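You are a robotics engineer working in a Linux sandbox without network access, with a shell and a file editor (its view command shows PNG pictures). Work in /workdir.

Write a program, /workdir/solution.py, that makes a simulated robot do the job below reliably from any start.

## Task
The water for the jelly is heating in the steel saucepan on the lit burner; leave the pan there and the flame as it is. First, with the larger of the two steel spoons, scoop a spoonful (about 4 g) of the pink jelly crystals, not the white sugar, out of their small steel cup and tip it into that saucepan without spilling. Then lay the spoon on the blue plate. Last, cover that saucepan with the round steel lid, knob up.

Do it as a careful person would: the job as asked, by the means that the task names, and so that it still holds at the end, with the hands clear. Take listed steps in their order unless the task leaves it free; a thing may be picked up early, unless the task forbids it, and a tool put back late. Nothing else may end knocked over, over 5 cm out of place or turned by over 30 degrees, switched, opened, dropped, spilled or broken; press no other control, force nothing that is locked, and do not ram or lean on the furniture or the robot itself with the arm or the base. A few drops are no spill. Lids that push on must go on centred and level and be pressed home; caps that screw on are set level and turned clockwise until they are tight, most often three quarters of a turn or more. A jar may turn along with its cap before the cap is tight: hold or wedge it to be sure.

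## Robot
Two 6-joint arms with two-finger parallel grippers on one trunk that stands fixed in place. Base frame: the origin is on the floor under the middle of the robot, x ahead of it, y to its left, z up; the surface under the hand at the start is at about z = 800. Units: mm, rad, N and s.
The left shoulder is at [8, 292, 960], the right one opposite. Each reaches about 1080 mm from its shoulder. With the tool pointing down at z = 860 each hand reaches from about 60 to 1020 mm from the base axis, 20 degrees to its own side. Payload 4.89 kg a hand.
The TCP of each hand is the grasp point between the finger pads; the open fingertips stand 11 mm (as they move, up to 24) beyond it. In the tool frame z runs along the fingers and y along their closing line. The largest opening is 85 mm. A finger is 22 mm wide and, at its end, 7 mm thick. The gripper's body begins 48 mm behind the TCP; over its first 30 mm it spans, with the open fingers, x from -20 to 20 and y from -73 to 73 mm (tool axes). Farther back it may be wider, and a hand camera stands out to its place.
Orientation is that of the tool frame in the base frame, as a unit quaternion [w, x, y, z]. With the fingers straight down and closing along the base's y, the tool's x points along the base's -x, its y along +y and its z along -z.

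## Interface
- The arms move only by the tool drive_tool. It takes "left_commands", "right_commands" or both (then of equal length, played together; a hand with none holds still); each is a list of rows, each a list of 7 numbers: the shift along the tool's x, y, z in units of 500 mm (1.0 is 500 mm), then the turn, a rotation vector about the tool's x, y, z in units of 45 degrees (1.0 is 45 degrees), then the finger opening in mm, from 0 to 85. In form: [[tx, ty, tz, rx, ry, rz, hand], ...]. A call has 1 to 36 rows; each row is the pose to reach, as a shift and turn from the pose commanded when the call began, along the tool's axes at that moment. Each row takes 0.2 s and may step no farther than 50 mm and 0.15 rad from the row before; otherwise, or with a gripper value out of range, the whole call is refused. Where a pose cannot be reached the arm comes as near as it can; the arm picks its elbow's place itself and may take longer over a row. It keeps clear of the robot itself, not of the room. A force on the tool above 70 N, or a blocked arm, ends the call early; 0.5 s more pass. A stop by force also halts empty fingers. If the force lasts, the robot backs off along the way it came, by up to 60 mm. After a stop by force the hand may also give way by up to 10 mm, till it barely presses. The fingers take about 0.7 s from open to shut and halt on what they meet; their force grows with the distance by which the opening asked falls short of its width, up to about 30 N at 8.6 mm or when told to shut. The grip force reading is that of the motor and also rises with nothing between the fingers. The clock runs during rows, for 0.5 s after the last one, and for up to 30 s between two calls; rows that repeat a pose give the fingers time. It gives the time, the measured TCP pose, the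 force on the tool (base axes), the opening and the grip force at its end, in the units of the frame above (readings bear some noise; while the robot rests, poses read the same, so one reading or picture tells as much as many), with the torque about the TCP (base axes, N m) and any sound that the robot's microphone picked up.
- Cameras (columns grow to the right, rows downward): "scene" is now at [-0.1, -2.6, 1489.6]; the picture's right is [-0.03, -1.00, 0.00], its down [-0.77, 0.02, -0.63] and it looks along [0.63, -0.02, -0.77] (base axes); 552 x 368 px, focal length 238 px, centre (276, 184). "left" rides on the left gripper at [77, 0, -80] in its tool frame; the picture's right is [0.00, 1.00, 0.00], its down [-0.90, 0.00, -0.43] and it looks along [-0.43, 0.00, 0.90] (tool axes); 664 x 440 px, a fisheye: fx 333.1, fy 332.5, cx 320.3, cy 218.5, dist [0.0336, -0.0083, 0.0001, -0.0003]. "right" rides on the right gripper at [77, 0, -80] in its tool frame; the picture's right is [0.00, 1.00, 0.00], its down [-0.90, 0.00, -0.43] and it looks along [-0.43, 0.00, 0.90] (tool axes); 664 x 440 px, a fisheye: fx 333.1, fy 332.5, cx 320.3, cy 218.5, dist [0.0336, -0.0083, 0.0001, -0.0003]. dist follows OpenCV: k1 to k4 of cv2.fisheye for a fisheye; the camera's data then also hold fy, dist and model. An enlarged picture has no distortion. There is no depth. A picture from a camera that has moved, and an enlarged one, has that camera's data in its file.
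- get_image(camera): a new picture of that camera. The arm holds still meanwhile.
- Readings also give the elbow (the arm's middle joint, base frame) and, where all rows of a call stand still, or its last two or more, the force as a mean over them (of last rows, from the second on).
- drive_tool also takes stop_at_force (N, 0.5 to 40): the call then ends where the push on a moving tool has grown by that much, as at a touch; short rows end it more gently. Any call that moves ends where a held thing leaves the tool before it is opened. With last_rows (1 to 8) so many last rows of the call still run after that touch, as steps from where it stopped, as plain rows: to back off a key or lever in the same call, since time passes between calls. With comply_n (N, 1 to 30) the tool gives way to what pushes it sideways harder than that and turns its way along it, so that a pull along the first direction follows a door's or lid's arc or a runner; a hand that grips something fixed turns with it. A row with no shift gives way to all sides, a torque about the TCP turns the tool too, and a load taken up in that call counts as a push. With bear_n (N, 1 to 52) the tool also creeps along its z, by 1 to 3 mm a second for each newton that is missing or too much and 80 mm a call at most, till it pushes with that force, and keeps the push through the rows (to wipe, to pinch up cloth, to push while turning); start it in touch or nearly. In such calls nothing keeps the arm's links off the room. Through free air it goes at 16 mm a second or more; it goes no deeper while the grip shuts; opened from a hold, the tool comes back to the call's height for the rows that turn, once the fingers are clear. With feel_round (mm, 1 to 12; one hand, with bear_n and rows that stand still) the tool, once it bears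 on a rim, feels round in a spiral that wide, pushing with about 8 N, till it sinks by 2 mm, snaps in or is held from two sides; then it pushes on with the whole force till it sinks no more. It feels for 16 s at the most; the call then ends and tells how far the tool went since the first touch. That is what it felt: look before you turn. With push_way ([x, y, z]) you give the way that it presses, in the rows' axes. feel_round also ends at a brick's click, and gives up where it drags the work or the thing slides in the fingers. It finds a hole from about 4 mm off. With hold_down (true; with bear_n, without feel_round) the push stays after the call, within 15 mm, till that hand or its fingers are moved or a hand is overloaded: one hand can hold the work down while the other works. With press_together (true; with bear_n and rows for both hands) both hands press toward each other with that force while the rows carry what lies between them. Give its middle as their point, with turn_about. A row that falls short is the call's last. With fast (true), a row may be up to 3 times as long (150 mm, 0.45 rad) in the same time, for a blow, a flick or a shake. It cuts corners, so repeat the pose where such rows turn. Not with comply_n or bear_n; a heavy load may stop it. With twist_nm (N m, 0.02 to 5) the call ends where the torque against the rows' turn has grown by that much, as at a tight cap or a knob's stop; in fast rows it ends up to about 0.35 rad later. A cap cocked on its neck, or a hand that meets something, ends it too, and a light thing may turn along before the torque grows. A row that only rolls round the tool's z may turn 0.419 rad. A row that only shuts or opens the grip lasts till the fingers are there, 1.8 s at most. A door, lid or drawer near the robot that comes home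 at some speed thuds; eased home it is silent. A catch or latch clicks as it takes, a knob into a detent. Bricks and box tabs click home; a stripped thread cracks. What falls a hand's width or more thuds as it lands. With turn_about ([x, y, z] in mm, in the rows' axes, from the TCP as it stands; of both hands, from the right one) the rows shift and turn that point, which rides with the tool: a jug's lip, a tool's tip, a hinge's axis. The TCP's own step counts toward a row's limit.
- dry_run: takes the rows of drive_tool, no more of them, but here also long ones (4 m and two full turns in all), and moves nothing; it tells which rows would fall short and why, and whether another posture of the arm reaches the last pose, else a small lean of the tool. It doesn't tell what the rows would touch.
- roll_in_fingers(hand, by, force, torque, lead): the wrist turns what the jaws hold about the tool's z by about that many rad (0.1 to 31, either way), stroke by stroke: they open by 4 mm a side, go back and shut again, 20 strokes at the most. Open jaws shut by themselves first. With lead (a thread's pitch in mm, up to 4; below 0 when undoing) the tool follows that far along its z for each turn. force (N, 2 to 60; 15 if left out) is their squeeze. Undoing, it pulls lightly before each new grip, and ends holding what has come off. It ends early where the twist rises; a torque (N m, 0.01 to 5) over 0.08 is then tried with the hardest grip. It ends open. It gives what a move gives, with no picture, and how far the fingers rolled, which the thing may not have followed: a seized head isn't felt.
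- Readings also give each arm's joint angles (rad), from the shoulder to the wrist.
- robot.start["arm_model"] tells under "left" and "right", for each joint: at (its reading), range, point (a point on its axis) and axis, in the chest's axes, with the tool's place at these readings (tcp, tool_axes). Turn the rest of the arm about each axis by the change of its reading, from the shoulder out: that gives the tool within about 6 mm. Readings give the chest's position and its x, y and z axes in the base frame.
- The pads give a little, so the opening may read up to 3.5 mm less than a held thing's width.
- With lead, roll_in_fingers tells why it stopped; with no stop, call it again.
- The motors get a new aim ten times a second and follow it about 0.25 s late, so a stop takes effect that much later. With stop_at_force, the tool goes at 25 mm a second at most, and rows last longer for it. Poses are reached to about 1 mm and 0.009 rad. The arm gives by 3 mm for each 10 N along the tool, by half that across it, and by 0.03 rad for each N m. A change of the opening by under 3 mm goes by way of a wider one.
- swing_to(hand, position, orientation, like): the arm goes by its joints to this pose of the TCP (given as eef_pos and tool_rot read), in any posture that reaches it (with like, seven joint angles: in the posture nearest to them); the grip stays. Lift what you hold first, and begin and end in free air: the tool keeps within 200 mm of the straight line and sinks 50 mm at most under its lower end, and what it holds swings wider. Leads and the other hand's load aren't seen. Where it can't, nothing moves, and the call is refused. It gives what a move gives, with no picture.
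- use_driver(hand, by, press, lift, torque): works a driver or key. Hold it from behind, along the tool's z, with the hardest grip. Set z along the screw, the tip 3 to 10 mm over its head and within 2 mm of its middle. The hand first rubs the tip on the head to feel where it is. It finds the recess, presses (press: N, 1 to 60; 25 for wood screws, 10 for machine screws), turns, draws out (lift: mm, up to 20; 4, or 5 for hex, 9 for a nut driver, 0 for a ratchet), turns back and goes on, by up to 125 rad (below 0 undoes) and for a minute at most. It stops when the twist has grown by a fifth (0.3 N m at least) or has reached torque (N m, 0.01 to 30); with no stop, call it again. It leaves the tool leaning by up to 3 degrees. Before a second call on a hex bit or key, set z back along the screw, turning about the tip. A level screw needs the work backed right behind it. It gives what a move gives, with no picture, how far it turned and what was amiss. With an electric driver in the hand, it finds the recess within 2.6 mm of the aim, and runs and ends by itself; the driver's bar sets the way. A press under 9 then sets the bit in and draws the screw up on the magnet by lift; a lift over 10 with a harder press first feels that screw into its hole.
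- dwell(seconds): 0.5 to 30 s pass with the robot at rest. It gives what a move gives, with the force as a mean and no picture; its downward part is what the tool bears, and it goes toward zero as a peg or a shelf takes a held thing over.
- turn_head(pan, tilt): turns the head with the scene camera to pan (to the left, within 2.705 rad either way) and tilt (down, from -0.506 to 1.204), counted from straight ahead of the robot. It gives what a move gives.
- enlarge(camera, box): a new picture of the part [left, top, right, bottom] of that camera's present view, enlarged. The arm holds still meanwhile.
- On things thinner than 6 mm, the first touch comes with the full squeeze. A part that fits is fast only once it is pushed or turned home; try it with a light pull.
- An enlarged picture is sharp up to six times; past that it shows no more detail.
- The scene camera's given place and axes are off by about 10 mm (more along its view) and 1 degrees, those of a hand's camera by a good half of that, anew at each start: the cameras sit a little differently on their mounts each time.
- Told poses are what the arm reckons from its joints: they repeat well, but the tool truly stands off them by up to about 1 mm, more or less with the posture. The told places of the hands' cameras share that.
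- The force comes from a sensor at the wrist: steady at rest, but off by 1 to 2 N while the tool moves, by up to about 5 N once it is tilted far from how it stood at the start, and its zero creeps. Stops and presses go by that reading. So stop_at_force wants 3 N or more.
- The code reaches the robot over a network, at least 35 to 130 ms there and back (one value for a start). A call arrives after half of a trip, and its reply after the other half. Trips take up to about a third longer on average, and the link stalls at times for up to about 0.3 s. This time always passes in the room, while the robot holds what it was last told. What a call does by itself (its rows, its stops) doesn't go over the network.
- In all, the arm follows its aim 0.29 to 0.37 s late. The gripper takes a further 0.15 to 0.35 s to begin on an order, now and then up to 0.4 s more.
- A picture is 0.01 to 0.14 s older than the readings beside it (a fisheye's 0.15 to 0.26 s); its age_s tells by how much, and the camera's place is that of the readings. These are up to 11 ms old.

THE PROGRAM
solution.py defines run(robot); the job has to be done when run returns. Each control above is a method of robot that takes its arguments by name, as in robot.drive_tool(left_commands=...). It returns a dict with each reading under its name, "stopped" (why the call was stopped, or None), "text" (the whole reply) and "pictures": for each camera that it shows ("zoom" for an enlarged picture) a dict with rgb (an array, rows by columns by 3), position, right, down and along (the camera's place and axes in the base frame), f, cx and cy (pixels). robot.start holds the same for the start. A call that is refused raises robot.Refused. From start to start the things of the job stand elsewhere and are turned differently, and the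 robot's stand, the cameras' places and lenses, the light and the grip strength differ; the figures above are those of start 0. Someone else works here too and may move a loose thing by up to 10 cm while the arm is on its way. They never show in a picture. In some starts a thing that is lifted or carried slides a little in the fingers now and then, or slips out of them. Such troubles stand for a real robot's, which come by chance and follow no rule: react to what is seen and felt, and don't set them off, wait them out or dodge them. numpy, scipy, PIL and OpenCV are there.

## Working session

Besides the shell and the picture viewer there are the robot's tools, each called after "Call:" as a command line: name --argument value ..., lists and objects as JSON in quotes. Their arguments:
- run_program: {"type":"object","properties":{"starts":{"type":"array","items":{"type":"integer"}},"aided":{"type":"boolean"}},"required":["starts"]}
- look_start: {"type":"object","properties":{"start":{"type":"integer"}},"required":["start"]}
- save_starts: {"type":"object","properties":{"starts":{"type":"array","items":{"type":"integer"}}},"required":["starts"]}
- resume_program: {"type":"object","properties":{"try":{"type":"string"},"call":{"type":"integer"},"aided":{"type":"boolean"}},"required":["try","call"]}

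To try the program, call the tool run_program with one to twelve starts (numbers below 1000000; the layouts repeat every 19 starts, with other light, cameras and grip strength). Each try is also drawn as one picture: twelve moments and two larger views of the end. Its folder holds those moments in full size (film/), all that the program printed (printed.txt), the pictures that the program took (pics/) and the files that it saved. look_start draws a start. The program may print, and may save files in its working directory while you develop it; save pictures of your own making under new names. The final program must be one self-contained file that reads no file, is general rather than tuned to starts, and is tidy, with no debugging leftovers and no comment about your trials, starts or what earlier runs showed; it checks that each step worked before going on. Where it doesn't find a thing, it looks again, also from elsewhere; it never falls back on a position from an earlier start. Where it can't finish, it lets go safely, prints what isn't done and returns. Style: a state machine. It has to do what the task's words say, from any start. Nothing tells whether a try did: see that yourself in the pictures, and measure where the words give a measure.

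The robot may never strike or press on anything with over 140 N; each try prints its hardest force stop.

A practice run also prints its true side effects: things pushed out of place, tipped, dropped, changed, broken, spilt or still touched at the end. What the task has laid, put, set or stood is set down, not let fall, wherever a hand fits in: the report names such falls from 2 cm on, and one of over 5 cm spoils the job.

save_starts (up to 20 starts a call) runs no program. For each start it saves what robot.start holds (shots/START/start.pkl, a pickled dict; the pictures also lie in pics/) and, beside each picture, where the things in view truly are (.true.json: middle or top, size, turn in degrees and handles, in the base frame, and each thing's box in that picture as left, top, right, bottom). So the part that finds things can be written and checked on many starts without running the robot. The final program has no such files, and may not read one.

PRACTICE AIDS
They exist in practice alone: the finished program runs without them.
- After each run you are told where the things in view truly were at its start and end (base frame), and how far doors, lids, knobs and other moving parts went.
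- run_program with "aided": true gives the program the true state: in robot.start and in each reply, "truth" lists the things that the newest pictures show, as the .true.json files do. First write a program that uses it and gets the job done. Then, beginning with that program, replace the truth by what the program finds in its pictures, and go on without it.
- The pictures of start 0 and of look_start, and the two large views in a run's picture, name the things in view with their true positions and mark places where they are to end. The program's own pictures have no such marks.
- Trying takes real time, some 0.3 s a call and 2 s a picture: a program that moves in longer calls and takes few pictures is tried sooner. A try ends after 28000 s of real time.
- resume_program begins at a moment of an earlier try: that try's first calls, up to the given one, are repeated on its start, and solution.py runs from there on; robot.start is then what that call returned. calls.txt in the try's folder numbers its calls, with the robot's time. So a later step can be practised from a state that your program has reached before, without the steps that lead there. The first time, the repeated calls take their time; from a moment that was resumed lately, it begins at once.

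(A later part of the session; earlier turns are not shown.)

```bash
cd /workdir && cat src/f_job.py
```

```text
# ---------------------------------------------------------------- the job

# The spoon and the lid as spheres (x, y, z, radius) in their own frames.
SPOON_SPHERES = np.array([(-88, 0, 2, 7), (-68, 0, 2, 7), (-45, 0, 5, 7), (12, 0, 14, 5),
                          (28, 0, 15, 5), (46, 0, 8, 11), (62, 9, 7, 11), (62, -9, 7, 11),
                          (76, 5, 7, 11), (76, -5, 7, 11), (88, 0, 9, 8)], float)
LID_SPHERES = np.array([(*(70 * heading(a)[:2]), 6, 10) for a in np.radians(range(0, 360, 20))])
LEAN = rad(40)
HEADINGS = np.radians(np.arange(-180, 180, 10))

# The scoop: the tip's place ahead of the cup's middle, its height, and the spoon's dip.
SCOOP = ((-5, 52, 55), (-5, 29, 55), (-2, 15, 52), (9, 8, 44), (21, 8, 36), (25, 14, 34),
         (25, 40, 34), (27, 46, 16), (29, 52, 0))

Pinch = namedtuple("Pinch", "merit opening way_out")

LEAST_SCORE = {"cup": 0.35, "plate": 0.3, "lid": 0.5, "spoon": 0.55}


def spoon_grasp(lean=LEAN, along=0.0):
    """The tool's pose in the lying spoon's frame, the pads' corners just over the counter."""
    pads_end = (PINCH[0] + along + 7 * math.sin(lean), 0, 1 + 11 * abs(math.sin(lean)))
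    return shift(pads_end) @ leaning_tool(lean) @ shift(-24 * Z)


def lid_grasp():
    """The tool's pose in the lid's frame, the knob's head between the pads."""
    return shift(KNOB) @ leaning_tool(LEAN) @ shift((1.5, 0, -13))


def plumb(x, y, z):
    return frame((x, y, z)) @ turn(math.pi * Y)


class Job:
    """The state machine: each state is a method that returns the next one."""

    def __init__(self, robot):
        self.robot, self.room = robot, Room()
        self.right, self.left = (Arm(robot, side, self.room) for side in ("right", "left"))
        self.cameras = {arm: Camera(robot, arm) for arm in (self.right, self.left)}
        self.overview = self.spoon = self.spot = None
        self.depth, self.exit = 0.0, 34
        self.loaded = False
        self.todo = ["tip the crystals into the pan", "lay the spoon on the plate", "cover the pan"]

    def work(self):
        state, failures = self.survey, {}
        while state is not None:
            try:
                print(f"[{state.__name__}]", end=" ")  # DEBUG
                state = state()
            except (Trouble, self.robot.Refused) as trouble:
                print(f"{state.__name__}: {trouble}")
                failures[state] = failures.get(state, 0) + 1
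                if state == self.give_up:
                    break
                state = self.recover if failures[state] < 6 else self.give_up
        print("Not done: " + "; ".join(self.todo) if self.todo else "Done.")

    # ---- looking

    def park(self, arm):
        side = 1 if arm is self.left else -1
        arm.travel(*(plumb(x, side * 500, 1250) for x in (380, 450)))

    def look(self, arm, target, distance, yaws=(0, 30, -30, 60, -60), slant=6, above=12):
        """Aim the arm's camera at `target` from the first of these sides that it can get to."""
        camera = self.cameras[arm]
        arm.travel(*(camera.aimed(target, distance + farther, rad(yaw), rad(slant + more), rad(above))
                     for more, farther in ((0, 0), (15, 0), (-15, 0), (15, 80), (30, 80))
                     for yaw in yaws))
        return camera

    def measure(self, camera, name, centre, reach):
        """The middle of the cup's, plate's, lid's or pan's rim, expected near `centre`."""
        radius = {"cup": CUP_RADIUS, "plate": PLATE_RADIUS, "lid": LID_RADIUS, "pan": PAN_RADIUS}[name]
        picture = camera.close_up(centre, radius + reach + 10)
        image = picture.blueness() if name == "plate" else picture.lightness()
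        rays, share = trace_rim(picture, image, centre, radius, reach, 2.0, line=name == "pan")
        print("measure", name, round(share, 2), end=" ")  # DEBUG
        if share < 0.4:
            raise Trouble(f"the {name} is not where it was")
        found, misfit = fit_rim(picture, rays, centre, radius)
        print(found.round(1), (found - centre).round(1), round(misfit, 2))  # DEBUG
        if misfit > 1.8:
            raise Trouble(f"the {name}'s rim does not show clearly")
        return found

    def measure_standing(self, camera, name, reach):
        rim = {"cup": CUP_HEIGHT, "plate": PLATE_HEIGHT, "lid": LID_EDGE}[name] * Z
        setattr(self.room, name, self.measure(camera, name, getattr(self.room, name) + rim, reach) - rim)

    def measure_pan(self, arm):
        side = 1 if arm is self.right else -1
        camera = self.look(arm, self.room.pan, 330, (side * 22, side * 10, side * 35), 32)
        self.room.pan = self.measure(camera, "pan", self.room.pan, 26)

    def calibrate(self, arm, centre, radius, views):
        """Fit the camera's mount to views of one round edge; returns the edge's middle."""
        sights, arm.opening = [], 85.0
        for view in views:
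            camera = self.look(arm, centre, *view)
            picture = camera.close_up(centre, radius + 32)
            rays, share = trace_rim(picture, picture.lightness(), centre, radius, 26, 5)
            print("view", round(share, 2), end=" ")  # DEBUG
            if share < 0.5:
                raise Trouble("the thing looked at is not where it was")
            sights.append((picture, rays))
        centre, correction, misfit = fit_mount(camera.mount, camera.see_fingers(), sights, centre, radius)
        print("calibrated", centre.round(1), correction[:3, 3].round(1), round(misfit, 2))  # DEBUG
        if misfit > 0.9:
            raise Trouble("the views do not agree")
        camera.correction, camera.calibrated = correction, True
        return centre

    def survey(self):
        """Find the loose things from above, from more places if need be."""
        wanted = ["cup", "plate"] + ["lid"] * (self.left.held is None)
        wanted += ["spoon"] * (self.right.held is None and len(self.todo) > 1)
        found = {name: (0.0, None) for name in wanted}
        for count, (arm, x, y) in enumerate((
                (self.right, 480, -160), (self.left, 480, 330), (self.right, 600, -20),
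                (self.left, 600, 450), (self.right, 420, -380), (self.left, 400, 100))):
            missing = [name for name in wanted if found[name][0] < LEAST_SCORE[name]]
            if not missing and count >= 2:
                break
            if arm is self.right and self.loaded:
                continue
            if count >= 2:
                self.park(self.left if arm is self.right else self.right)
            arm.travel(plumb(x, y, 1260))
            view = Overview(self.cameras[arm].take(), (230, y - 560), (840, y + 560))
            if count == 0:
                self.overview = view
            for name in wanted:
                found[name] = max(found[name], getattr(view, name)(), key=lambda f: f[0])
        print({n: (round(f[0], 2), (f[1][:2, 3] if n == "spoon" else f[1][:2]).round()) for n, f in found.items()})  # DEBUG
        for name, (score, place) in found.items():
            if score < LEAST_SCORE[name]:
                raise Trouble(f"the {name} is not to be seen")
            setattr(self if name == "spoon" else self.room, name, place)
        return self.find_pan if self.room.pan is None else self.resume

    def find_pan(self):
        """The pan is the one with the flame round it."""
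        self.park(self.left)
        for y, yaw in ((0, 15), (-150, 0), (150, 30)):
            camera = self.look(self.right, np.array([860.0, y, 950]), 500, (yaw, 0), 40, 10)
            score, place = Overview(camera.take(), (600, y - 450), (1150, y + 450)).pan()
            print("pan", round(score, 2), place)  # DEBUG
            if score > 0.35:
                self.room.pan = place
                return self.resume
        raise Trouble("no pan on a lit burner is to be seen")

    def resume(self):
        """Go on with the first thing that is not done."""
        if len(self.todo) > 1:
            self.park(self.left)
            if not self.cameras[self.right].calibrated:
                return self.calibrate_right
            if self.right.held is None:
                return self.take_spoon
            return self.lay_spoon if len(self.todo) == 2 else self.pour if self.loaded else self.scoop
        self.park(self.right)
        if not self.todo:
            return self.park(self.left)
        if not self.cameras[self.left].calibrated:
            return self.calibrate_left
        return self.take_lid if self.left.held is None else self.cover

    def calibrate_right(self):
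        rim = CUP_HEIGHT * Z
        self.room.cup = self.calibrate(self.right, self.room.cup + rim, CUP_RADIUS, (
            (400, (30, 0), 15, 15), (210, (-60, -80, -40), 10, 10),
            (210, (120, 100, 140), 10, 10), (210, (30, 0, 60), 25, 20))) - rim
        self.measure_pan(self.right)
        return self.take_spoon

    def calibrate_left(self):
        rim = LID_EDGE * Z
        self.room.lid = self.calibrate(self.left, self.room.lid + rim, LID_RADIUS, (
            (420, (0, -30), 10, 15), (260, (90, 70, 110), 10, 12),
            (260, (-90, -70, -110), 10, 12), (260, (0, -30, 30), 35, 15))) - rim
        self.measure_pan(self.left)
        return self.take_lid

    # ---- the spoon

    def see_lying_spoon(self, reach, first=-95.0, last=95.0):
        """Measure where the spoon lies by the part of it between these two places."""
        middle = moved(self.spoon, ((first + last) / 2, 0, 8))
        picture = self.cameras[self.right].close_up(middle, (last - first) / 2 + reach + 22)
        pose, share = fit_lying_spoon(picture, self.spoon, reach, spoon_outline(first, last))
        print("spoon", pose[:3, 3].round(1), np.degrees(rotvec(pose))[2].round(1), round(share, 2))  # DEBUG
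        keep("lying", picture, self.right, pose)  # DEBUG
        if share < 0.68:
            raise Trouble("the spoon is not where it was")
        self.spoon = pose

    def plan_pinch(self, lying, grasp, least=1.5):
        """The clearest way to that grasp of the lying spoon and back up, or None."""
        arm, down, best = self.right, lying @ grasp, None
        load = carried(SPOON_SPHERES, inv(grasp))
        if arm.clearance(down, ("counter",), 15, slack=0.04) < least:
            return None
        for back in (0, 25, 50):
            way_out = [lying @ shift(step) @ grasp
                       for step in ((0, 0, 0), (0, 0, 5), (-back, 0, 8), (-back, 0, 45))]
            leaving = arm.clearance(straight(way_out[1:], 12), ("counter",), 8, load)
            for opening in (24, 15):
                coming = arm.clearance(straight([way_out[-1], down], 12), ("counter",), opening)
                merit = min(coming, 8) + min(leaving, 8) - 0.02 * back + 0.05 * opening
                if coming >= least and leaving >= min(least, 0) - 4 and (not best or merit > best.merit):
                    best = Pinch(merit, opening, way_out)
        return best

    def can_pinch(self, lying, grasp, least):
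        pinch = self.plan_pinch(lying, grasp, least)
        return pinch is not None and self.right.route(pinch.way_out[-1], pinch.opening) is not None

    def free_spots(self):
        """Bare patches of the counter where the spoon can be taken from behind, nearest first."""
        clutter, here = self.overview.clutter(), moved(self.spoon, SPOON_SPHERES[:, :3])
        for _, dx, dy, spin in sorted(
                (math.hypot(dx, dy) / 60 + abs(spin), dx, dy, spin) for spin in HEADINGS[::2]
                for dx in range(-150, 151, 25) for dy in range(-150, 151, 25)):
            spot = frame((*(self.spoon[:2, 3] + (dx, dy)), COUNTER), yaw_of(self.spoon) + spin)
            there = moved(spot, SPOON_SPHERES[:, :3])
            elsewhere = rod_distance(there, here[0], here[-1]) > 55
            if (there[:, 0].min() > self.room.pan[0] - 480
                    and not (self.overview.at(clutter, there) & elsewhere).any()
                    and self.room.distance(np.vstack([there, there + 45 * Z]), ("counter",)).min() > 35
                    and self.right.merit([spot @ spoon_grasp()], ("counter",), 24, least=10) > 1
                    and self.can_pinch(spot, spoon_grasp(), 10)):
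                yield spot

    def plan_pickup(self):
        """The grasp to take the spoon with and, if it won't do for scooping, where to lay it."""
        if self.can_pinch(self.spoon, spoon_grasp(), 2.5):
            return spoon_grasp(), None
        spots = list(itertools.islice(self.free_spots(), 12))
        for along, spin, lean in itertools.product((0, 12, -14, -28), (0, math.pi),
                                                   (25, 10, -5, 40, -20, -35)):
            grasp = spoon_grasp(rad(lean), along) @ turn(spin * Z)
            if self.can_pinch(self.spoon, grasp, 2.5):
                for spot in spots:
                    if self.plan_pinch(spot, grasp, 8):
                        return grasp, spot
        raise Trouble("no room to grasp the spoon")

    def take_spoon(self):
        """Pinch the handle exactly between the pads: a push from one side would roll it."""
        arm = self.right
        camera = self.look(arm, moved(self.spoon, PINCH), 300)
        self.see_lying_spoon(20)
        if rod_distance(self.room.cup, *moved(self.spoon, SPOON_SPHERES[[0, -1], :3])) < 100:
            self.measure_standing(camera, "cup", 20)
        grasp, self.spot = self.plan_pickup()
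        pinch, facing_bowl = self.plan_pinch(self.spoon, grasp), grasp[0, 0] > 0
        arm.travel(pinch.way_out[-1], opening=pinch.opening)
        for reach in (6, 3):
            self.see_lying_spoon(reach, *((-25, 95) if facing_bowl else (-95, 5)))
            down = self.spoon @ grasp
            print("aside", (inv(arm.pose) @ down)[1, 3].round(2))  # DEBUG
            if reach == 6:
                arm.move(down @ inv(pinch.way_out[0]) @ pinch.way_out[-1])
            if arm.feel(down, 6):
                print("touched", arm.pose[:3, 3] - down[:3, 3])  # DEBUG
                if gap(arm.pose, down)[0] > 4:
                    raise Trouble("something is in the fingers' way")
                arm.move(shift(Z) @ arm.pose)
        print("reached", (inv(arm.pose) @ down)[:3, 3].round(2))  # DEBUG
        arm.grip(0)
        print("gripped", np.degrees(math.asin(grasp[0, 2])).round(), facing_bowl, arm.width, arm.force)  # DEBUG
        if not 4 < arm.width < 15:
            arm.grip(pinch.opening)
            raise Trouble("the fingers missed the spoon")
        arm.hold(inv(grasp), SPOON_SPHERES)
        arm.taken_at = down
        arm.move(*(down @ inv(pinch.way_out[0]) @ pose for pose in pinch.way_out[1:]), step=15)
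        arm.check_hold()
        seen = facing_bowl and self.see_spoon_in_hand()
        if self.spot is None and not (seen and self.fit_to_scoop(rad(7))):
            self.spot = self.spoon
        return self.resume if self.spot is None else self.relay_spoon

    def see_spoon_in_hand(self):
        """Measure how the spoon sits in the fingers.  Tells whether that could be seen."""
        arm = self.right
        arm.check_hold()
        before = arm.pose @ arm.held
        self.bowl_picture = self.cameras[arm].close_up(moved(before, (55, 0, 12)), 62)
        pose, share = fit_held_spoon(self.bowl_picture, before)
        e = spoon_grasp() @ inv(arm.pose) @ pose  # DEBUG
        print("in hand", (moved(e, BOWL) - BOWL).round(1), np.degrees(rotvec(e)).round(), round(share, 2), arm.width)  # DEBUG
        keep("bowl", self.bowl_picture, arm, pose)  # DEBUG
        if share > 0.55:
            arm.hold(inv(arm.pose) @ pose, SPOON_SPHERES)
        return share > 0.55

    def fit_to_scoop(self, most_roll):
        """Whether the spoon sits in the fingers nearly as a grasp from behind leaves it."""
        slid = spoon_grasp() @ self.right.held
        roll, pitch, _ = np.abs(rotvec(slid))
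        return roll < most_roll and pitch < rad(12) and abs(moved(slid, PINCH)[0] - PINCH[0]) < 16

    def relay_spoon(self):
        """Lay the spoon down where it can be taken from behind."""
        spot = self.spoon if self.spot is None else self.spot
        self.set_down(self.right, self.right.holding(spot), 24)
        self.spoon, self.spot = spot, None
        return self.take_spoon

    def set_down(self, arm, pose, opening):
        """Lower what the arm holds to about `pose` till it touches, let go and rise."""
        arm.travel(shift(45 * Z) @ pose)
        arm.move(shift(28 * Z) @ pose)
        touched = arm.feel(shift(-10 * Z) @ pose, 4, step=3.0)
        print("set down", touched, (arm.pose - pose)[:3, 3].round(1), arm.force)  # DEBUG
        self.release(arm, opening)

    @staticmethod
    def release(arm, opening):
        arm.grip(opening)
        arm.let_go()
        arm.move(shift(15 * Z) @ arm.pose, shift(60 * Z) @ arm.pose, step=15)

    def over_cup(self, yaw, ahead, height, dip, point=TIP):
        place = self.room.cup + ahead * heading(yaw) + height * Z
        return self.right.holding(frame(place, yaw, rad(dip)), point)

    def scoop_poses(self, yaw):
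        return [self.over_cup(yaw, ahead, height - self.depth * (height < 25),
                              max(dip, self.exit) if dip > 20 else dip)
                for ahead, height, dip in SCOOP]

    def settle_poses(self, yaw):
        return [self.over_cup(yaw, 0, height, dip, BOWL) for height, dip in ((66, -8), (76, -17), (76, 0))]

    def pour_poses(self, yaw, side):
        return [self.right.holding(frame(self.room.pan + height * Z, yaw, rad(dip), side * rad(roll)), BOWL)
                for height, dip, roll in ((75, 0, 0), (38, 4, 0), (24, 22, 30), (18, 35, 70),
                                          (18, 35, 108))]

    def carry_path(self, start, goal):
        """A clear path for the level, loaded spoon; None if there is none."""
        for back in (0, 60, 120):
            aside = shift(-back * X) @ start
            top = shift((goal[2, 3] - start[2, 3]) * Z) @ aside
            path = straight([start, shift(15 * Z) @ aside, top, goal], 22, 0.06)
            if self.right.clearance(path, ("cup",)) > 10:
                return path
        return None

    def plan_transfer(self):
        """The headings for scooping and pouring, and the way to roll, with most room to spare."""
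        arm = self.right
        scoops = [(arm.merit([self.over_cup(yaw, 0, 85, 28, BOWL), *self.scoop_poses(yaw),
                              *self.settle_poses(yaw)], ("cup", "counter")), yaw) for yaw in HEADINGS]
        pours = [(arm.merit(self.pour_poses(yaw, side), ("pan",)), yaw, side)
                 for yaw in HEADINGS for side in (1, -1)]
        pairs = sorted(((a + b - 0.2 * abs(wrap(scoop - pour)), scoop, pour, side)
                        for a, scoop in scoops if a for b, pour, side in pours if b), reverse=True)
        for _, scoop, pour, side in pairs[:80]:
            if self.carry_path(self.settle_poses(scoop)[-1], self.pour_poses(pour, side)[0]) is not None:
                return scoop, (pour, side)
        raise Trouble("no way from the cup to the pan")

    def scoop(self):
        """Draw the bowl through the crystals and let the heap settle in it."""
        arm, camera = self.right, self.cameras[self.right]
        self.scoop_yaw, self.pour_way = self.plan_transfer()
        arm.travel(self.over_cup(self.scoop_yaw, -45, 85, 28, BOWL))
        self.measure_standing(camera, "cup", 20)
        arm.move(self.scoop_poses(self.scoop_yaw)[0], step=15)
        self.measure_standing(camera, "cup", 6)
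        if not (self.see_spoon_in_hand() and self.fit_to_scoop(rad(13))):
            arm.move(shift(40 * Z) @ arm.pose)
            return self.relay_spoon
        stopped = arm.follow(straight([arm.pose, *self.scoop_poses(self.scoop_yaw)], 4, 0.05),
                             stop_at_force=12)
        if stopped:
            raise Trouble(f"the spoon caught in the cup: {stopped}")
        self.loaded = True
        arm.move(*self.settle_poses(self.scoop_yaw), step=6, angle=0.06)
        return self.weigh

    def weigh(self):
        self.see_spoon_in_hand()
        print("spoonful", spoonful(self.bowl_picture, self.right.pose @ self.right.held))  # DEBUG
        return self.pour

    def pour(self):
        """Carry the spoon level to the pan, turn it over low in the pan, and see it empty."""
        arm, camera = self.right, self.cameras[self.right]
        path = self.carry_path(arm.pose, self.pour_poses(*self.pour_way)[0])
        if path is None:
            raise Trouble("no way from here to the pan")
        arm.run(path)
        self.measure(camera, "pan", self.room.pan, 14)
        self.see_spoon_in_hand()
        poses = self.pour_poses(*self.pour_way)
        arm.move(*poses[1:], step=10, angle=0.09)
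        self.robot.dwell(seconds=0.5)
        arm.move(*poses[-2::-1])
        self.loaded = False
        self.see_spoon_in_hand()
        self.todo.pop(0)
        return self.lay_spoon

    def lay_spoon(self):
        """Lay the spoon across the plate's middle and see it there."""
        arm, camera = self.right, self.cameras[self.right]

        def laid(yaw):
            return arm.holding(frame(self.room.plate + 13 * Z, yaw, rad(2.5)))

        now = yaw_of(arm.pose @ arm.held)
        merit, yaw = max((arm.merit([shift(110 * Z) @ laid(yaw), laid(yaw)], ("plate", "counter"), 30)
                          * (1 - 0.05 * abs(wrap(yaw - now))), yaw) for yaw in HEADINGS)
        if not merit:
            raise Trouble("no room to lay the spoon on the plate")
        arm.travel(shift(110 * Z) @ laid(yaw))
        self.measure_standing(camera, "plate", 26)
        self.see_spoon_in_hand()
        self.spoon = laid(yaw) @ arm.held
        self.set_down(arm, laid(yaw), 30)
        return self.check_spoon

    def check_spoon(self):
        camera = self.look(self.right, self.room.plate, 300)
        self.measure_standing(camera, "plate", 14)
        self.see_lying_spoon(14)
        if np.linalg.norm((self.spoon[:3, 3] - self.room.plate)[:2]) > 25:
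            return self.take_spoon
        self.todo.pop(0)
        return self.resume

    # ---- the lid

    def lid_pose(self, place, yaw):
        return frame(place, yaw) @ lid_grasp()

    def take_lid(self):
        """Take the lid by its knob, with the hand leaning so that it reaches the pan."""
        arm, camera = self.left, self.cameras[self.left]

        def way(yaw):
            down = self.lid_pose(self.room.lid, yaw)
            return [shift(70 * Z) @ down, down]

        merit, yaw = max((arm.merit(way(yaw), ("lid", "counter"), 55) * (1 - 0.05 * abs(yaw + 0.5)), yaw)
                         for yaw in HEADINGS)
        if not merit:
            raise Trouble("no room to grasp the lid")
        arm.travel(way(yaw)[0], opening=55)
        self.measure_standing(camera, "lid", 20)
        hover, down = way(yaw)
        arm.move(hover, shift(25 * Z) @ down)
        if arm.feel(down, 6):
            raise Trouble("something is in the fingers' way")
        arm.grip(0)
        print("gripped", np.degrees(yaw), arm.width, arm.force)  # DEBUG
        if not 22 < arm.width < 34:
            arm.grip(55)
            raise Trouble("the fingers missed the knob")
        arm.hold(inv(lid_grasp()), LID_SPHERES)
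        arm.taken_at, self.room.lid = down, None
        arm.move(shift(10 * Z) @ down, shift(45 * Z) @ down, step=12)
        self.see_lid_in_hand()
        return self.cover

    def see_lid_in_hand(self):
        """Measure how the lid hangs in the fingers, which keep its knob between them."""
        arm = self.left
        pose, share = fit_held_lid(self.cameras[arm].take(), arm.pose @ arm.held)
        held = inv(arm.pose) @ pose
        e = lid_grasp() @ held  # DEBUG
        print("lid in hand", (moved(e, KNOB) - KNOB).round(1), np.degrees(rotvec(e)).round(1), round(share, 2), arm.width)  # DEBUG
        if share < 0.55:
            raise Trouble("the lid is not in the fingers as it was")
        arm.hold(shift(-held[1, 3] * Y) @ held, LID_SPHERES)

    def cover(self):
        """Set the lid level on the pan's rim."""
        arm = self.left

        def seated(yaw):
            return arm.holding(frame(self.room.pan, yaw))

        merit, yaw = max((arm.merit([shift(60 * Z) @ seated(yaw), seated(yaw)], ("pan", "handle")), yaw)
                         for yaw in HEADINGS)
        print("cover", merit, np.degrees(yaw))  # DEBUG
        if not merit:
            raise Trouble("no room to set the lid on the pan")
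        arm.travel(shift(60 * Z) @ seated(yaw))
        self.see_lid_in_hand()
        arm.move(shift(14 * Z) @ seated(yaw), step=15)
        touched = arm.feel(shift(-12 * Z) @ seated(yaw), 4, step=2.0)
        print("lid down", touched, (arm.pose - seated(yaw))[:3, 3].round(1), arm.force)  # DEBUG
        self.release(arm, 55)
        self.room.lid = self.room.pan.copy()
        return self.check_lid

    def check_lid(self):
        camera = self.look(self.left, self.room.pan, 300, (-22, -10, -35), 25)
        self.measure(camera, "lid", self.room.pan + 2 * Z, 14)
        self.todo.pop(0)
        return self.resume

    # ---- when something goes wrong

    def recover(self):
        """See what the hands still hold, lift them clear, and look round again."""
        reply = self.robot.dwell(seconds=0.5)
        for arm in (self.right, self.left):
            arm.read(reply)
            if arm.width < 1:
                arm.let_go()
            if arm.clearance(arm.pose, slack=-1) < 30:
                arm.move(shift(60 * Z) @ arm.pose, step=15)
        self.loaded &= self.right.held is not None
        return self.survey

    def give_up(self):
        """Put back what the hands hold and take them out of the way."""
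        for arm in (self.right, self.left):
            if arm.held is not None:
                self.set_down(arm, arm.taken_at, arm.width + 20)
            self.park(arm)


def run(robot):
    Job(robot).work()
```

```bash
cd /workdir && cat src/b_camera.py src/c_rims.py src/d_find.py src/e_load.py
```

```text
# ---------------------------------------------------------------- cameras

class Picture:
    """A picture with its camera's pose (x right, y down, z along the view)."""

    def __init__(self, data, correction):
        self.data = data
        self.rgb = np.asarray(data["rgb"], np.float32)
        self.told = shift(data["position"])
        self.told[:3, :3] = unit([data["right"], data["down"], data["along"]]).T
        self.pose = self.told @ correction

    def lightness(self):
        return np.log(self.rgb.mean(-1) + 12)

    def blueness(self):
        red, green, blue = np.moveaxis(self.rgb, -1, 0)
        return 2 * (blue - np.maximum(red, green)) / (blue + 30)

    def pixels(self, points):
        """Where base-frame points show, as (column, row)."""
        data = self.data
        x, y, z = np.moveaxis(moved(inv(self.pose), points), -1, 0)
        if data.get("model") == "fisheye":
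            off_axis = np.hypot(x, y) + 1e-9
            t = np.arctan2(off_axis, z)
            scale = t * np.polyval([*data["dist"][::-1], 1], t * t) / off_axis
        else:
            scale = 1 / np.maximum(z, 1e-3)
        return np.stack([data["cx"] + data["f"] * scale * x,
                         data["cy"] + data.get("fy", data["f"]) * scale * y], axis=-1)

    def sample(self, points, image=None):
        """The image at a grid of points, and where the grid lies within the picture."""
        uv = (self.pixels(points) - 0.5).astype(np.float32)
        inside = ((uv >= 0) & (uv <= np.array(self.rgb.shape[1::-1]) - 1)).all(-1)
        return cv2.remap(self.rgb if image is None else image, uv[..., 0], uv[..., 1],
                         cv2.INTER_LINEAR, borderMode=cv2.BORDER_REPLICATE), inside

    def rays(self, points):
        """The directions to base-frame points in the camera's own axes."""
        return unit(moved(inv(self.pose), points))

    def grain(self, point):
        """The size of a pixel at that point, in mm."""
        return np.linalg.norm(point - self.pose[:3, 3]) / self.data["f"]


class Camera:
    """A hand's camera, with the correction of its mount."""

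    def __init__(self, robot, arm):
        self.robot, self.arm = robot, arm
        self.correction, self.calibrated = np.eye(4), False
        self.lens = robot.start["pictures"][arm.side]
        self.mount = inv(arm.pose) @ Picture(self.lens, self.correction).told

    def take(self):
        reply = self.robot.get_image(camera=self.arm.side)
        return Picture(reply["pictures"][self.arm.side], self.correction)

    def close_up(self, point, radius):
        """An enlarged picture of the ball with that radius round `point`."""
        view = Picture(self.lens, self.correction)
        view.pose = self.arm.pose @ self.mount @ self.correction
        half = max(56.0, radius / view.grain(point))
        size = np.array(view.rgb.shape[1::-1])
        middle = np.clip(view.pixels(point), 20, size - 20)
        box = [*np.maximum(middle - half, 0), *np.minimum(middle + half, size)]
        reply = self.robot.enlarge(camera=self.arm.side, box=[int(round(v)) for v in box])
        return Picture(reply["pictures"]["zoom"], self.correction)

    def see_fingers(self):
        """Rays to the roots of the fingers, which must be wide open."""
        picture = self.close_up(moved(self.arm.pose, (11, 0, -12)), 72)
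        return finger_roots(picture, self.arm.pose)

    def aimed(self, target, distance, yaw, slant=0.0, above=0.0):
        """The tool pose from which the camera sees `target`, `above` the picture's middle.

        The picture's lower edge points along `yaw`; the view slants that way from plumb.
        """
        eye = frame(target, yaw, -slant) @ shift(distance * Z) @ turn(-above * Y)
        return eye @ turn(math.pi * unit(X + Y)) @ inv(self.mount)


# ---------------------------------------------------------------- round things

def on_plane(eye, rays, height):
    """Where rays, given in the axes of a camera at `eye`, come down to `height`."""
    ways = rays @ eye[:3, :3].T
    return eye[:3, 3] + ways * ((height - eye[2, 3]) / ways[:, 2:])


def peak_places(profiles, allowed):
    """For each row, the place (to a fraction of a sample) and height of its allowed peak."""
    rows = np.arange(len(profiles))
    best = np.clip(np.where(allowed, profiles, -np.inf).argmax(1), 1, profiles.shape[1] - 2)
    before, here, after = (profiles[rows, best + k] for k in (-1, 0, 1))
    nudge = 0.5 * (after - before) / np.maximum(2 * here - before - after, 1e-6)
    return best + np.clip(nudge, -1, 1), here


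def trace_rim(picture, image, centre, radius, reach, spread=3.0, line=False):
    """Find a level round edge, lighter within, up to `reach` from where it is expected.

    With `line` it is a light line instead.  Returns rays to points on it and the share of
    the round on which it shows.
    """
    angles = np.linspace(0, 2 * math.pi, 120, endpoint=False)
    ways = np.stack([np.cos(angles), np.sin(angles), 0 * angles], axis=1)
    centre, grain = np.array(centre, float), picture.grain(centre)
    for reach, spread, step in ((reach, spread, max(reach / 14, 0.7)), (2.0, 1.5, 0.4)):
        pitch = step / 2
        radii = radius + np.arange(-reach * 1.5 - spread - 4, reach * 1.5 + spread + 4, pitch)
        strip, inside = picture.sample(centre + radii[None, :, None] * ways[:, None], image)
        blur = max(0.7 * step, 0.9 * grain, 1.3 * line)
        fall = cv2.GaussianBlur(strip, (0, 1), blur / pitch)
        for _ in range(1 + line):
            fall = np.gradient(fall, pitch, axis=1) * blur
        fall *= -2.5 * inside
        offsets = np.arange(-reach, reach + step / 2, step)
        dx, dy, dr = (v.reshape(-1, 1) for v in np.meshgrid(
            offsets, offsets, np.arange(-spread, spread + step / 2, step)))
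        sideways = dx * ways[:, 1] - dy * ways[:, 0]
        curve = (dx * ways[:, 0] + dy * ways[:, 1]
                 + np.sqrt(np.maximum((radius + dr) ** 2 - sideways ** 2, 0)))
        index = np.clip(np.rint((curve - radii[0]) / pitch).astype(int), 0, len(radii) - 1)
        best = np.tanh(fall / 0.6)[np.arange(len(angles)), index].sum(1).argmax()
        places, strength = peak_places(fall, np.abs(radii - curve[best][:, None]) < 2 * step + 0.2)
        points = centre + (radii[0] + places * pitch)[:, None] * ways
        centre, radius = centre + (dx[best, 0], dy[best, 0], 0), radius + dr[best, 0]
    shows = strength > 0.1
    return picture.rays(points[shows]), shows.mean()


def rim_misfits(eye, rays, centre, radius):
    return np.linalg.norm(on_plane(eye, rays, centre[2]) - centre, axis=1) - radius


def fit_rim(picture, rays, centre, radius):
    """The middle of the level circle that the rays meet, and their median misfit."""
    def misfits(p):
        return rim_misfits(picture.pose, rays, centre + (*p, 0), radius)

    best = least_squares(misfits, np.zeros(2), loss="soft_l1", f_scale=0.5).x
    return centre + (*best, 0), np.median(np.abs(misfits(best)))


# ---------------------------------------------------------------- calibration

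FINGER_ROOTS = np.array([(11, -46.8, -26.2), (11, 46.8, -26.2)])


def finger_roots(picture, tool):
    """Rays to where the light strips on the sides of the wide open fingers begin."""
    y, z = np.meshgrid(np.arange(-18, 18, 0.1), np.arange(-22, 48, 0.1))
    found = []
    for root in FINGER_ROOTS:
        grid = moved(tool, root + np.stack([0 * y, y, z], axis=-1))
        layer = cv2.GaussianBlur(picture.sample(grid, picture.lightness())[0], (0, 0), 5)
        along, aside = (slope / (np.abs(slope) + 0.02) for slope in np.gradient(layer))
        sides = cv2.blur(np.roll(aside, 26, 1) - np.roll(aside, -26, 1), (1, 220), anchor=(0, 0))
        found.append(grid.reshape(-1, 3)[(sides + cv2.blur(along, (35, 1)))[:440].argmax()])
    return picture.rays(np.array(found))


def fit_mount(mount, roots, sights, centre, radius):
    """Fit a camera's mount to its view of the fingers and to (picture, rays) views of one rim.

    Returns the rim's middle, the mount's correction and the worst view's median misfit.
    """
    def unpack(p):
        return centre + (*(50 * p[:2]), 0), shift(8 * p[2:5]) @ turn(0.01 * p[5:])

    def misfits(p):
        middle, correction = unpack(p)
        return [rim_misfits(picture.told @ correction, rays, middle, radius)
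                for picture, rays in sights]

    def residuals(p):
        seen = moved(inv(mount @ unpack(p)[1]), FINGER_ROOTS)
        astray = (seen - roots * np.linalg.norm(seen, axis=1, keepdims=True))[:, :2]
        return np.concatenate([*misfits(p), np.tile((astray * (4, 1)).ravel(), 20), 0.5 * p])

    best = least_squares(residuals, np.zeros(8), loss="soft_l1", f_scale=0.5).x
    return (*unpack(best), max(np.median(np.abs(m)) for m in misfits(best)))


# ---------------------------------------------------------------- outlines

# Along the lying spoon from its middle: place, half width and height of the upper edge.
SPOON_SHAPE = np.array([
    (-94, 1.5, 2.5), (-91, 5.0, 2.2), (-87, 6.1, 1.9), (-75, 6.1, 1.6), (-60, 5.8, 2.8),
    (-40, 5.1, 6.0), (-20, 4.1, 9.5), (0, 3.2, 13.0), (15, 2.6, 15.5), (26, 2.5, 16.5),
    (33, 3.3, 15.7), (36, 7.3, 14.3), (40, 12.0, 13.0), (45, 15.8, 12.2), (50, 18.1, 11.7),
    (56, 19.4, 11.5), (62, 19.7, 11.5), (68, 19.2, 11.5), (74, 17.8, 11.7), (80, 15.5, 11.9),
    (86, 12.3, 12.1), (91, 8.6, 12.4), (94, 5.0, 12.5), (95, 0.0, 12.5)])
KNOB, KNOB_RADIUS = np.array([0, 0, 29.0]), 15.0
PINCH, BOWL, TIP = np.array([(-9, 0, 10.5), (64, 0, 11.5), (95, 0, 12.3)])


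def spoon_outline(first=-95.0, last=95.0):
    """Points on the spoon's edge between two places along it, and the edge's way there."""
    length = np.r_[0, np.cumsum(np.linalg.norm(np.diff(SPOON_SHAPE, axis=0), axis=1))]
    marks = np.arange(0.5, length[-1], 2.0)
    side = np.stack([np.interp(marks, length, column) for column in SPOON_SHAPE.T], axis=1)
    side = side[(side[:, 0] >= first) & (side[:, 0] <= last)]
    ways = unit(np.gradient(side, axis=0))
    return np.vstack([side, side * (1, -1, 1)]), np.vstack([ways, ways * (1, -1, 1)])


def lid_outline():
    """The same for what the fingers leave in sight of the lid's rim and of its knob."""
    rim, knob = np.radians(np.r_[-96:97:3]), np.radians(np.r_[-50:51:10, 130:231:10])
    points = [LID_RADIUS * heading(a) + LID_EDGE * Z for a in rim]
    points += [KNOB + KNOB_RADIUS * heading(a) for a in knob]
    return np.array(points), np.array([heading(a + math.pi / 2) for a in np.r_[rim, knob]])


def sharp_edges(picture):
    """Edges as complex numbers: size 1 if sharp, angle twice the gradient's.

    What steel mirrors is blurred, so those edges count for little.
    """
    colours = np.log(picture.rgb + 25)

    def squared_slopes(blur):
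        down, right = np.gradient(cv2.GaussianBlur(colours, (0, 0), blur), axis=(0, 1))
        return ((right + 1j * down) ** 2).mean(-1)

    fine, coarse = squared_slopes(1.0), squared_slopes(3.0)
    excess = np.sqrt(np.abs(fine)) - np.sqrt(np.abs(coarse))
    return fine / (np.abs(fine) + 1e-9) * np.tanh(np.maximum(excess, 0) / 0.02)


def fit_outline(picture, outline, pose_of, ranges):
    """Fit a thing's outline: `pose_of` maps parameters, searched within `ranges`, to a pose.

    Returns the pose and the share of the outline on which an edge shows.
    """
    points, ways = outline
    edges = sharp_edges(picture)
    edges = np.dstack([edges.real, edges.imag]).astype(np.float32)
    best, ranges = np.zeros(len(ranges)), np.array(ranges, float)
    grain = picture.grain(moved(pose_of(best), points.mean(0)))
    for step in (max(1.0, ranges.max() / 14), 0.5, 0.25):
        pose = pose_of(best)
        places = moved(pose, points)
        slopes = np.stack([moved(pose_of(best + e), points) - places for e in np.eye(len(best))])
        trials = np.stack(np.meshgrid(*[np.linspace(-r, r, 2 * math.ceil(r / step) + 1)
                                        for r in ranges]), axis=-1).reshape(-1, len(best))
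        along = (picture.pixels(moved(pose, points + ways)) - picture.pixels(places)) @ (1, 1j)
        across = -(along / np.abs(along)) ** 2
        blur = max(0.6 * step / grain, 0.8)
        soft = cv2.GaussianBlur(edges, (0, 0), blur) * math.hypot(1, blur)
        found = np.concatenate([picture.sample(places + np.tensordot(some, slopes, 1), soft)[0]
                                for some in np.array_split(trials, len(trials) // 5000 + 1)])
        agree = np.minimum(found[..., 0] * across.real + found[..., 1] * across.imag, 1)
        winner = agree.mean(1).argmax()
        best, ranges = best + trials[winner], np.minimum(ranges, 2.9 * step)
    return pose_of(best), (agree[winner] > 0.25).mean()


def fit_lying_spoon(picture, pose, reach, outline):
    """The spoon, lying within `reach` of `pose`.  If it lies askew, the pose it has upright."""
    def fit(near, ranges):
        return fit_outline(picture, outline,
                           lambda p: near @ frame((p[0], p[1], 0), p[2] / 90, 0, p[3] / 15), ranges)

    upright, share = fit(pose, (reach, reach, 0.7 * reach + 2, 0))
    askew, askew_share = fit(upright, (2, 4, 3, 5))
    offset = inv(upright) @ askew
    print("lying roll", np.degrees(rotvec(offset)[0]).round(), round(share, 2), round(askew_share, 2), end=" ")  # DEBUG
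    if abs(rotvec(offset)[0]) > rad(7) and askew_share > share + 0.05:
        return upright @ frame(offset[:3, 3], yaw_of(offset)), askew_share
    return upright, share


def fit_held_spoon(picture, pose):
    """The spoon, which may have slid or turned from `pose` in the fingers."""
    def pose_of(p):
        return pose @ frame(PINCH + p[0] * X, p[2] / 75, p[1] / 75, p[3] / 15) @ shift(-PINCH)

    return fit_outline(picture, spoon_outline(8), pose_of, (18, 20, 5, 3))


def fit_held_lid(picture, pose):
    """The lid, which may have slid or swung from `pose` in the fingers."""
    def pose_of(p):
        return pose @ frame(KNOB + p[:3], 0, p[3] / 50) @ shift(-KNOB)

    return fit_outline(picture, lid_outline(), pose_of, (10, 1.5, 7, 14))


# ---------------------------------------------------------------- searching the counter

class Overview:
    """A picture laid out as a map of the room; every finder gives (score, where)."""

    CELL = 2.0

    def __init__(self, picture, low, high):
        self.picture = picture
        xs, ys = (np.arange(a, b, self.CELL) for a, b in zip(low, high))
        self.grid = np.stack(np.broadcast_arrays(xs[None, :], ys[:, None], 0.0), axis=-1)
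        self.light = picture.lightness()

    def layer(self, image, height):
        shrink = self.CELL / self.picture.grain(self.grid.mean((0, 1)) + height * Z)
        if shrink > 1.5:
            image = cv2.GaussianBlur(image, (0, 0), 0.4 * shrink)
        return self.picture.sample(self.grid + height * Z, image)

    def kernel_axes(self, reach):
        span = np.arange(-math.ceil(reach / self.CELL), math.ceil(reach / self.CELL) + 1)
        return np.meshgrid(span * self.CELL, span * self.CELL)

    @staticmethod
    def mean_under(layer, weights, total=None):
        weights = (weights / (np.sum(weights) if total is None else total)).astype(np.float32)
        return cv2.filter2D(layer.astype(np.float32), -1, weights, borderType=cv2.BORDER_CONSTANT)

    def disc(self, image, height, radius, hole=-1.0):
        distance = np.hypot(*self.kernel_axes(radius))
        layer, inside = self.layer(image, height)
        return self.mean_under(layer * inside, (distance <= radius) & (distance > hole))

    def ring(self, image, height, radius, line=False):
        """How far round each place an edge, lighter within (or a light line), runs."""
        layer, inside = self.layer(image, height)
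        slope_y, slope_x = np.gradient(cv2.GaussianBlur(layer, (0, 0), 0.9))
        x, y = self.kernel_axes(radius + 6)
        angle, band = np.arctan2(y, x), np.exp(-0.5 * ((np.hypot(x, y) - radius) / 1.8) ** 2)
        if line:
            along = np.gradient(slope_x, axis=1), np.gradient(slope_y, axis=0)
            field = 2 * (along[0] - along[1] + 2j * np.gradient(slope_x, axis=0))
            field, angle = field * (along[0] + along[1] < 0), 2 * angle
        else:
            field = slope_x + 1j * slope_y
        field = -field / (np.abs(field) + 0.05) * inside
        return (self.mean_under(field.real, band * np.cos(angle), band.sum())
                + self.mean_under(field.imag, band * np.sin(angle), band.sum())).clip(0)

    def best(self, scores, height):
        row, column = np.unravel_index(scores.argmax(), scores.shape)
        return float(scores[row, column]), self.grid[row, column] + height * Z

    def at(self, layer, points):
        cells = np.rint((points - self.grid[0, 0])[:, 1::-1] / self.CELL).astype(int)
        return layer[tuple(np.clip(cells, 0, np.array(layer.shape) - 1).T)]

    def clutter(self):
        """Where an edge shows within a finger's width, or nothing shows at all."""
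        layer, inside = self.layer(self.light, COUNTER)
        edges = np.hypot(*np.gradient(cv2.GaussianBlur(layer, (0, 0), 1.5))) > 0.06
        return self.mean_under(edges | ~inside, np.hypot(*self.kernel_axes(24)) < 24) > 0.03

    def plate(self):
        blue, height = self.picture.blueness(), COUNTER + PLATE_HEIGHT
        filled = self.disc((blue > 0.4).astype(np.float32), height, PLATE_RADIUS - 12)
        return self.best(self.ring(blue, height, PLATE_RADIUS) * filled, COUNTER)

    def cup(self):
        red, green, blue = np.moveaxis(cv2.GaussianBlur(self.picture.rgb, (0, 0), 1.0), -1, 0)
        pink = np.clip(((red - green) / (red + 20) - 0.03) / 0.1, 0, 1) * (blue > 0.8 * green)
        filled = self.disc(pink, COUNTER + 28, 24)
        return self.best(self.ring(self.light, COUNTER + CUP_HEIGHT, CUP_RADIUS) * filled, COUNTER)

    def lid(self, base=COUNTER):
        top = base + LID_HEIGHT - 3
        knob = self.disc(self.light, top, 40, 24) - self.disc(self.light, top, 11)
        rim = self.ring(self.light, base + LID_EDGE, LID_RADIUS)
        return self.best(rim * np.clip(0.3 + knob / 0.4, 0, 1), base)

    def pan(self):
        blue = self.picture.blueness()
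        bright = self.picture.rgb[..., 2] > 90
        tongues = cv2.morphologyEx(((blue > 0.55) & bright).astype(np.float32), cv2.MORPH_TOPHAT,
                                   np.ones((15, 15), np.uint8))
        flame = self.disc(tongues, PAN_RIM - 82, 95, 40)
        rim = self.ring(self.light, PAN_RIM, PAN_RADIUS, line=True)
        return self.best(rim * np.clip(flame / 0.04, 0, 1), PAN_RIM)

    def spoon(self, base=COUNTER):
        """Every part of the spoon must be lighter than what lies on both sides of it."""
        layer, inside = self.layer(self.light, base + 10)
        x, y = self.kernel_axes(104)
        found = (0.0, None)
        for yaw in np.radians(np.arange(0, 360, 4.0)):
            along, aside = x * math.cos(yaw) + y * math.sin(yaw), y * math.cos(yaw) - x * math.sin(yaw)
            half = np.interp(along, SPOON_SHAPE[:, 0], SPOON_SHAPE[:, 1])
            contrasts = []
            for first, last in ((-92, -50), (-50, -10), (-10, 28), (40, 92)):
                part = (along > first) & (along <= last)
                core = part & (np.abs(aside) <= np.maximum(half - 1, 2))
                flanks = [part & (s * aside > half + 3) & (s * aside < half + 9) for s in (-1, 1)]
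                contrasts.append(np.minimum(*[self.mean_under(
                    layer, core / core.sum() - flank / flank.sum(), 1.0) for flank in flanks]))
            contrasts = np.tanh(np.array(contrasts) / 0.8)
            score, place = self.best((contrasts.min(0) + contrasts.mean(0)) / 2 * inside, base)
            if score > found[0]:
                found = (score, frame(place, yaw))
        return found


# ---------------------------------------------------------------- the spoonful

def spoonful(picture, spoon):
    """The grams of crystals in the bowl of the spoon at that pose."""
    return 4.0
```

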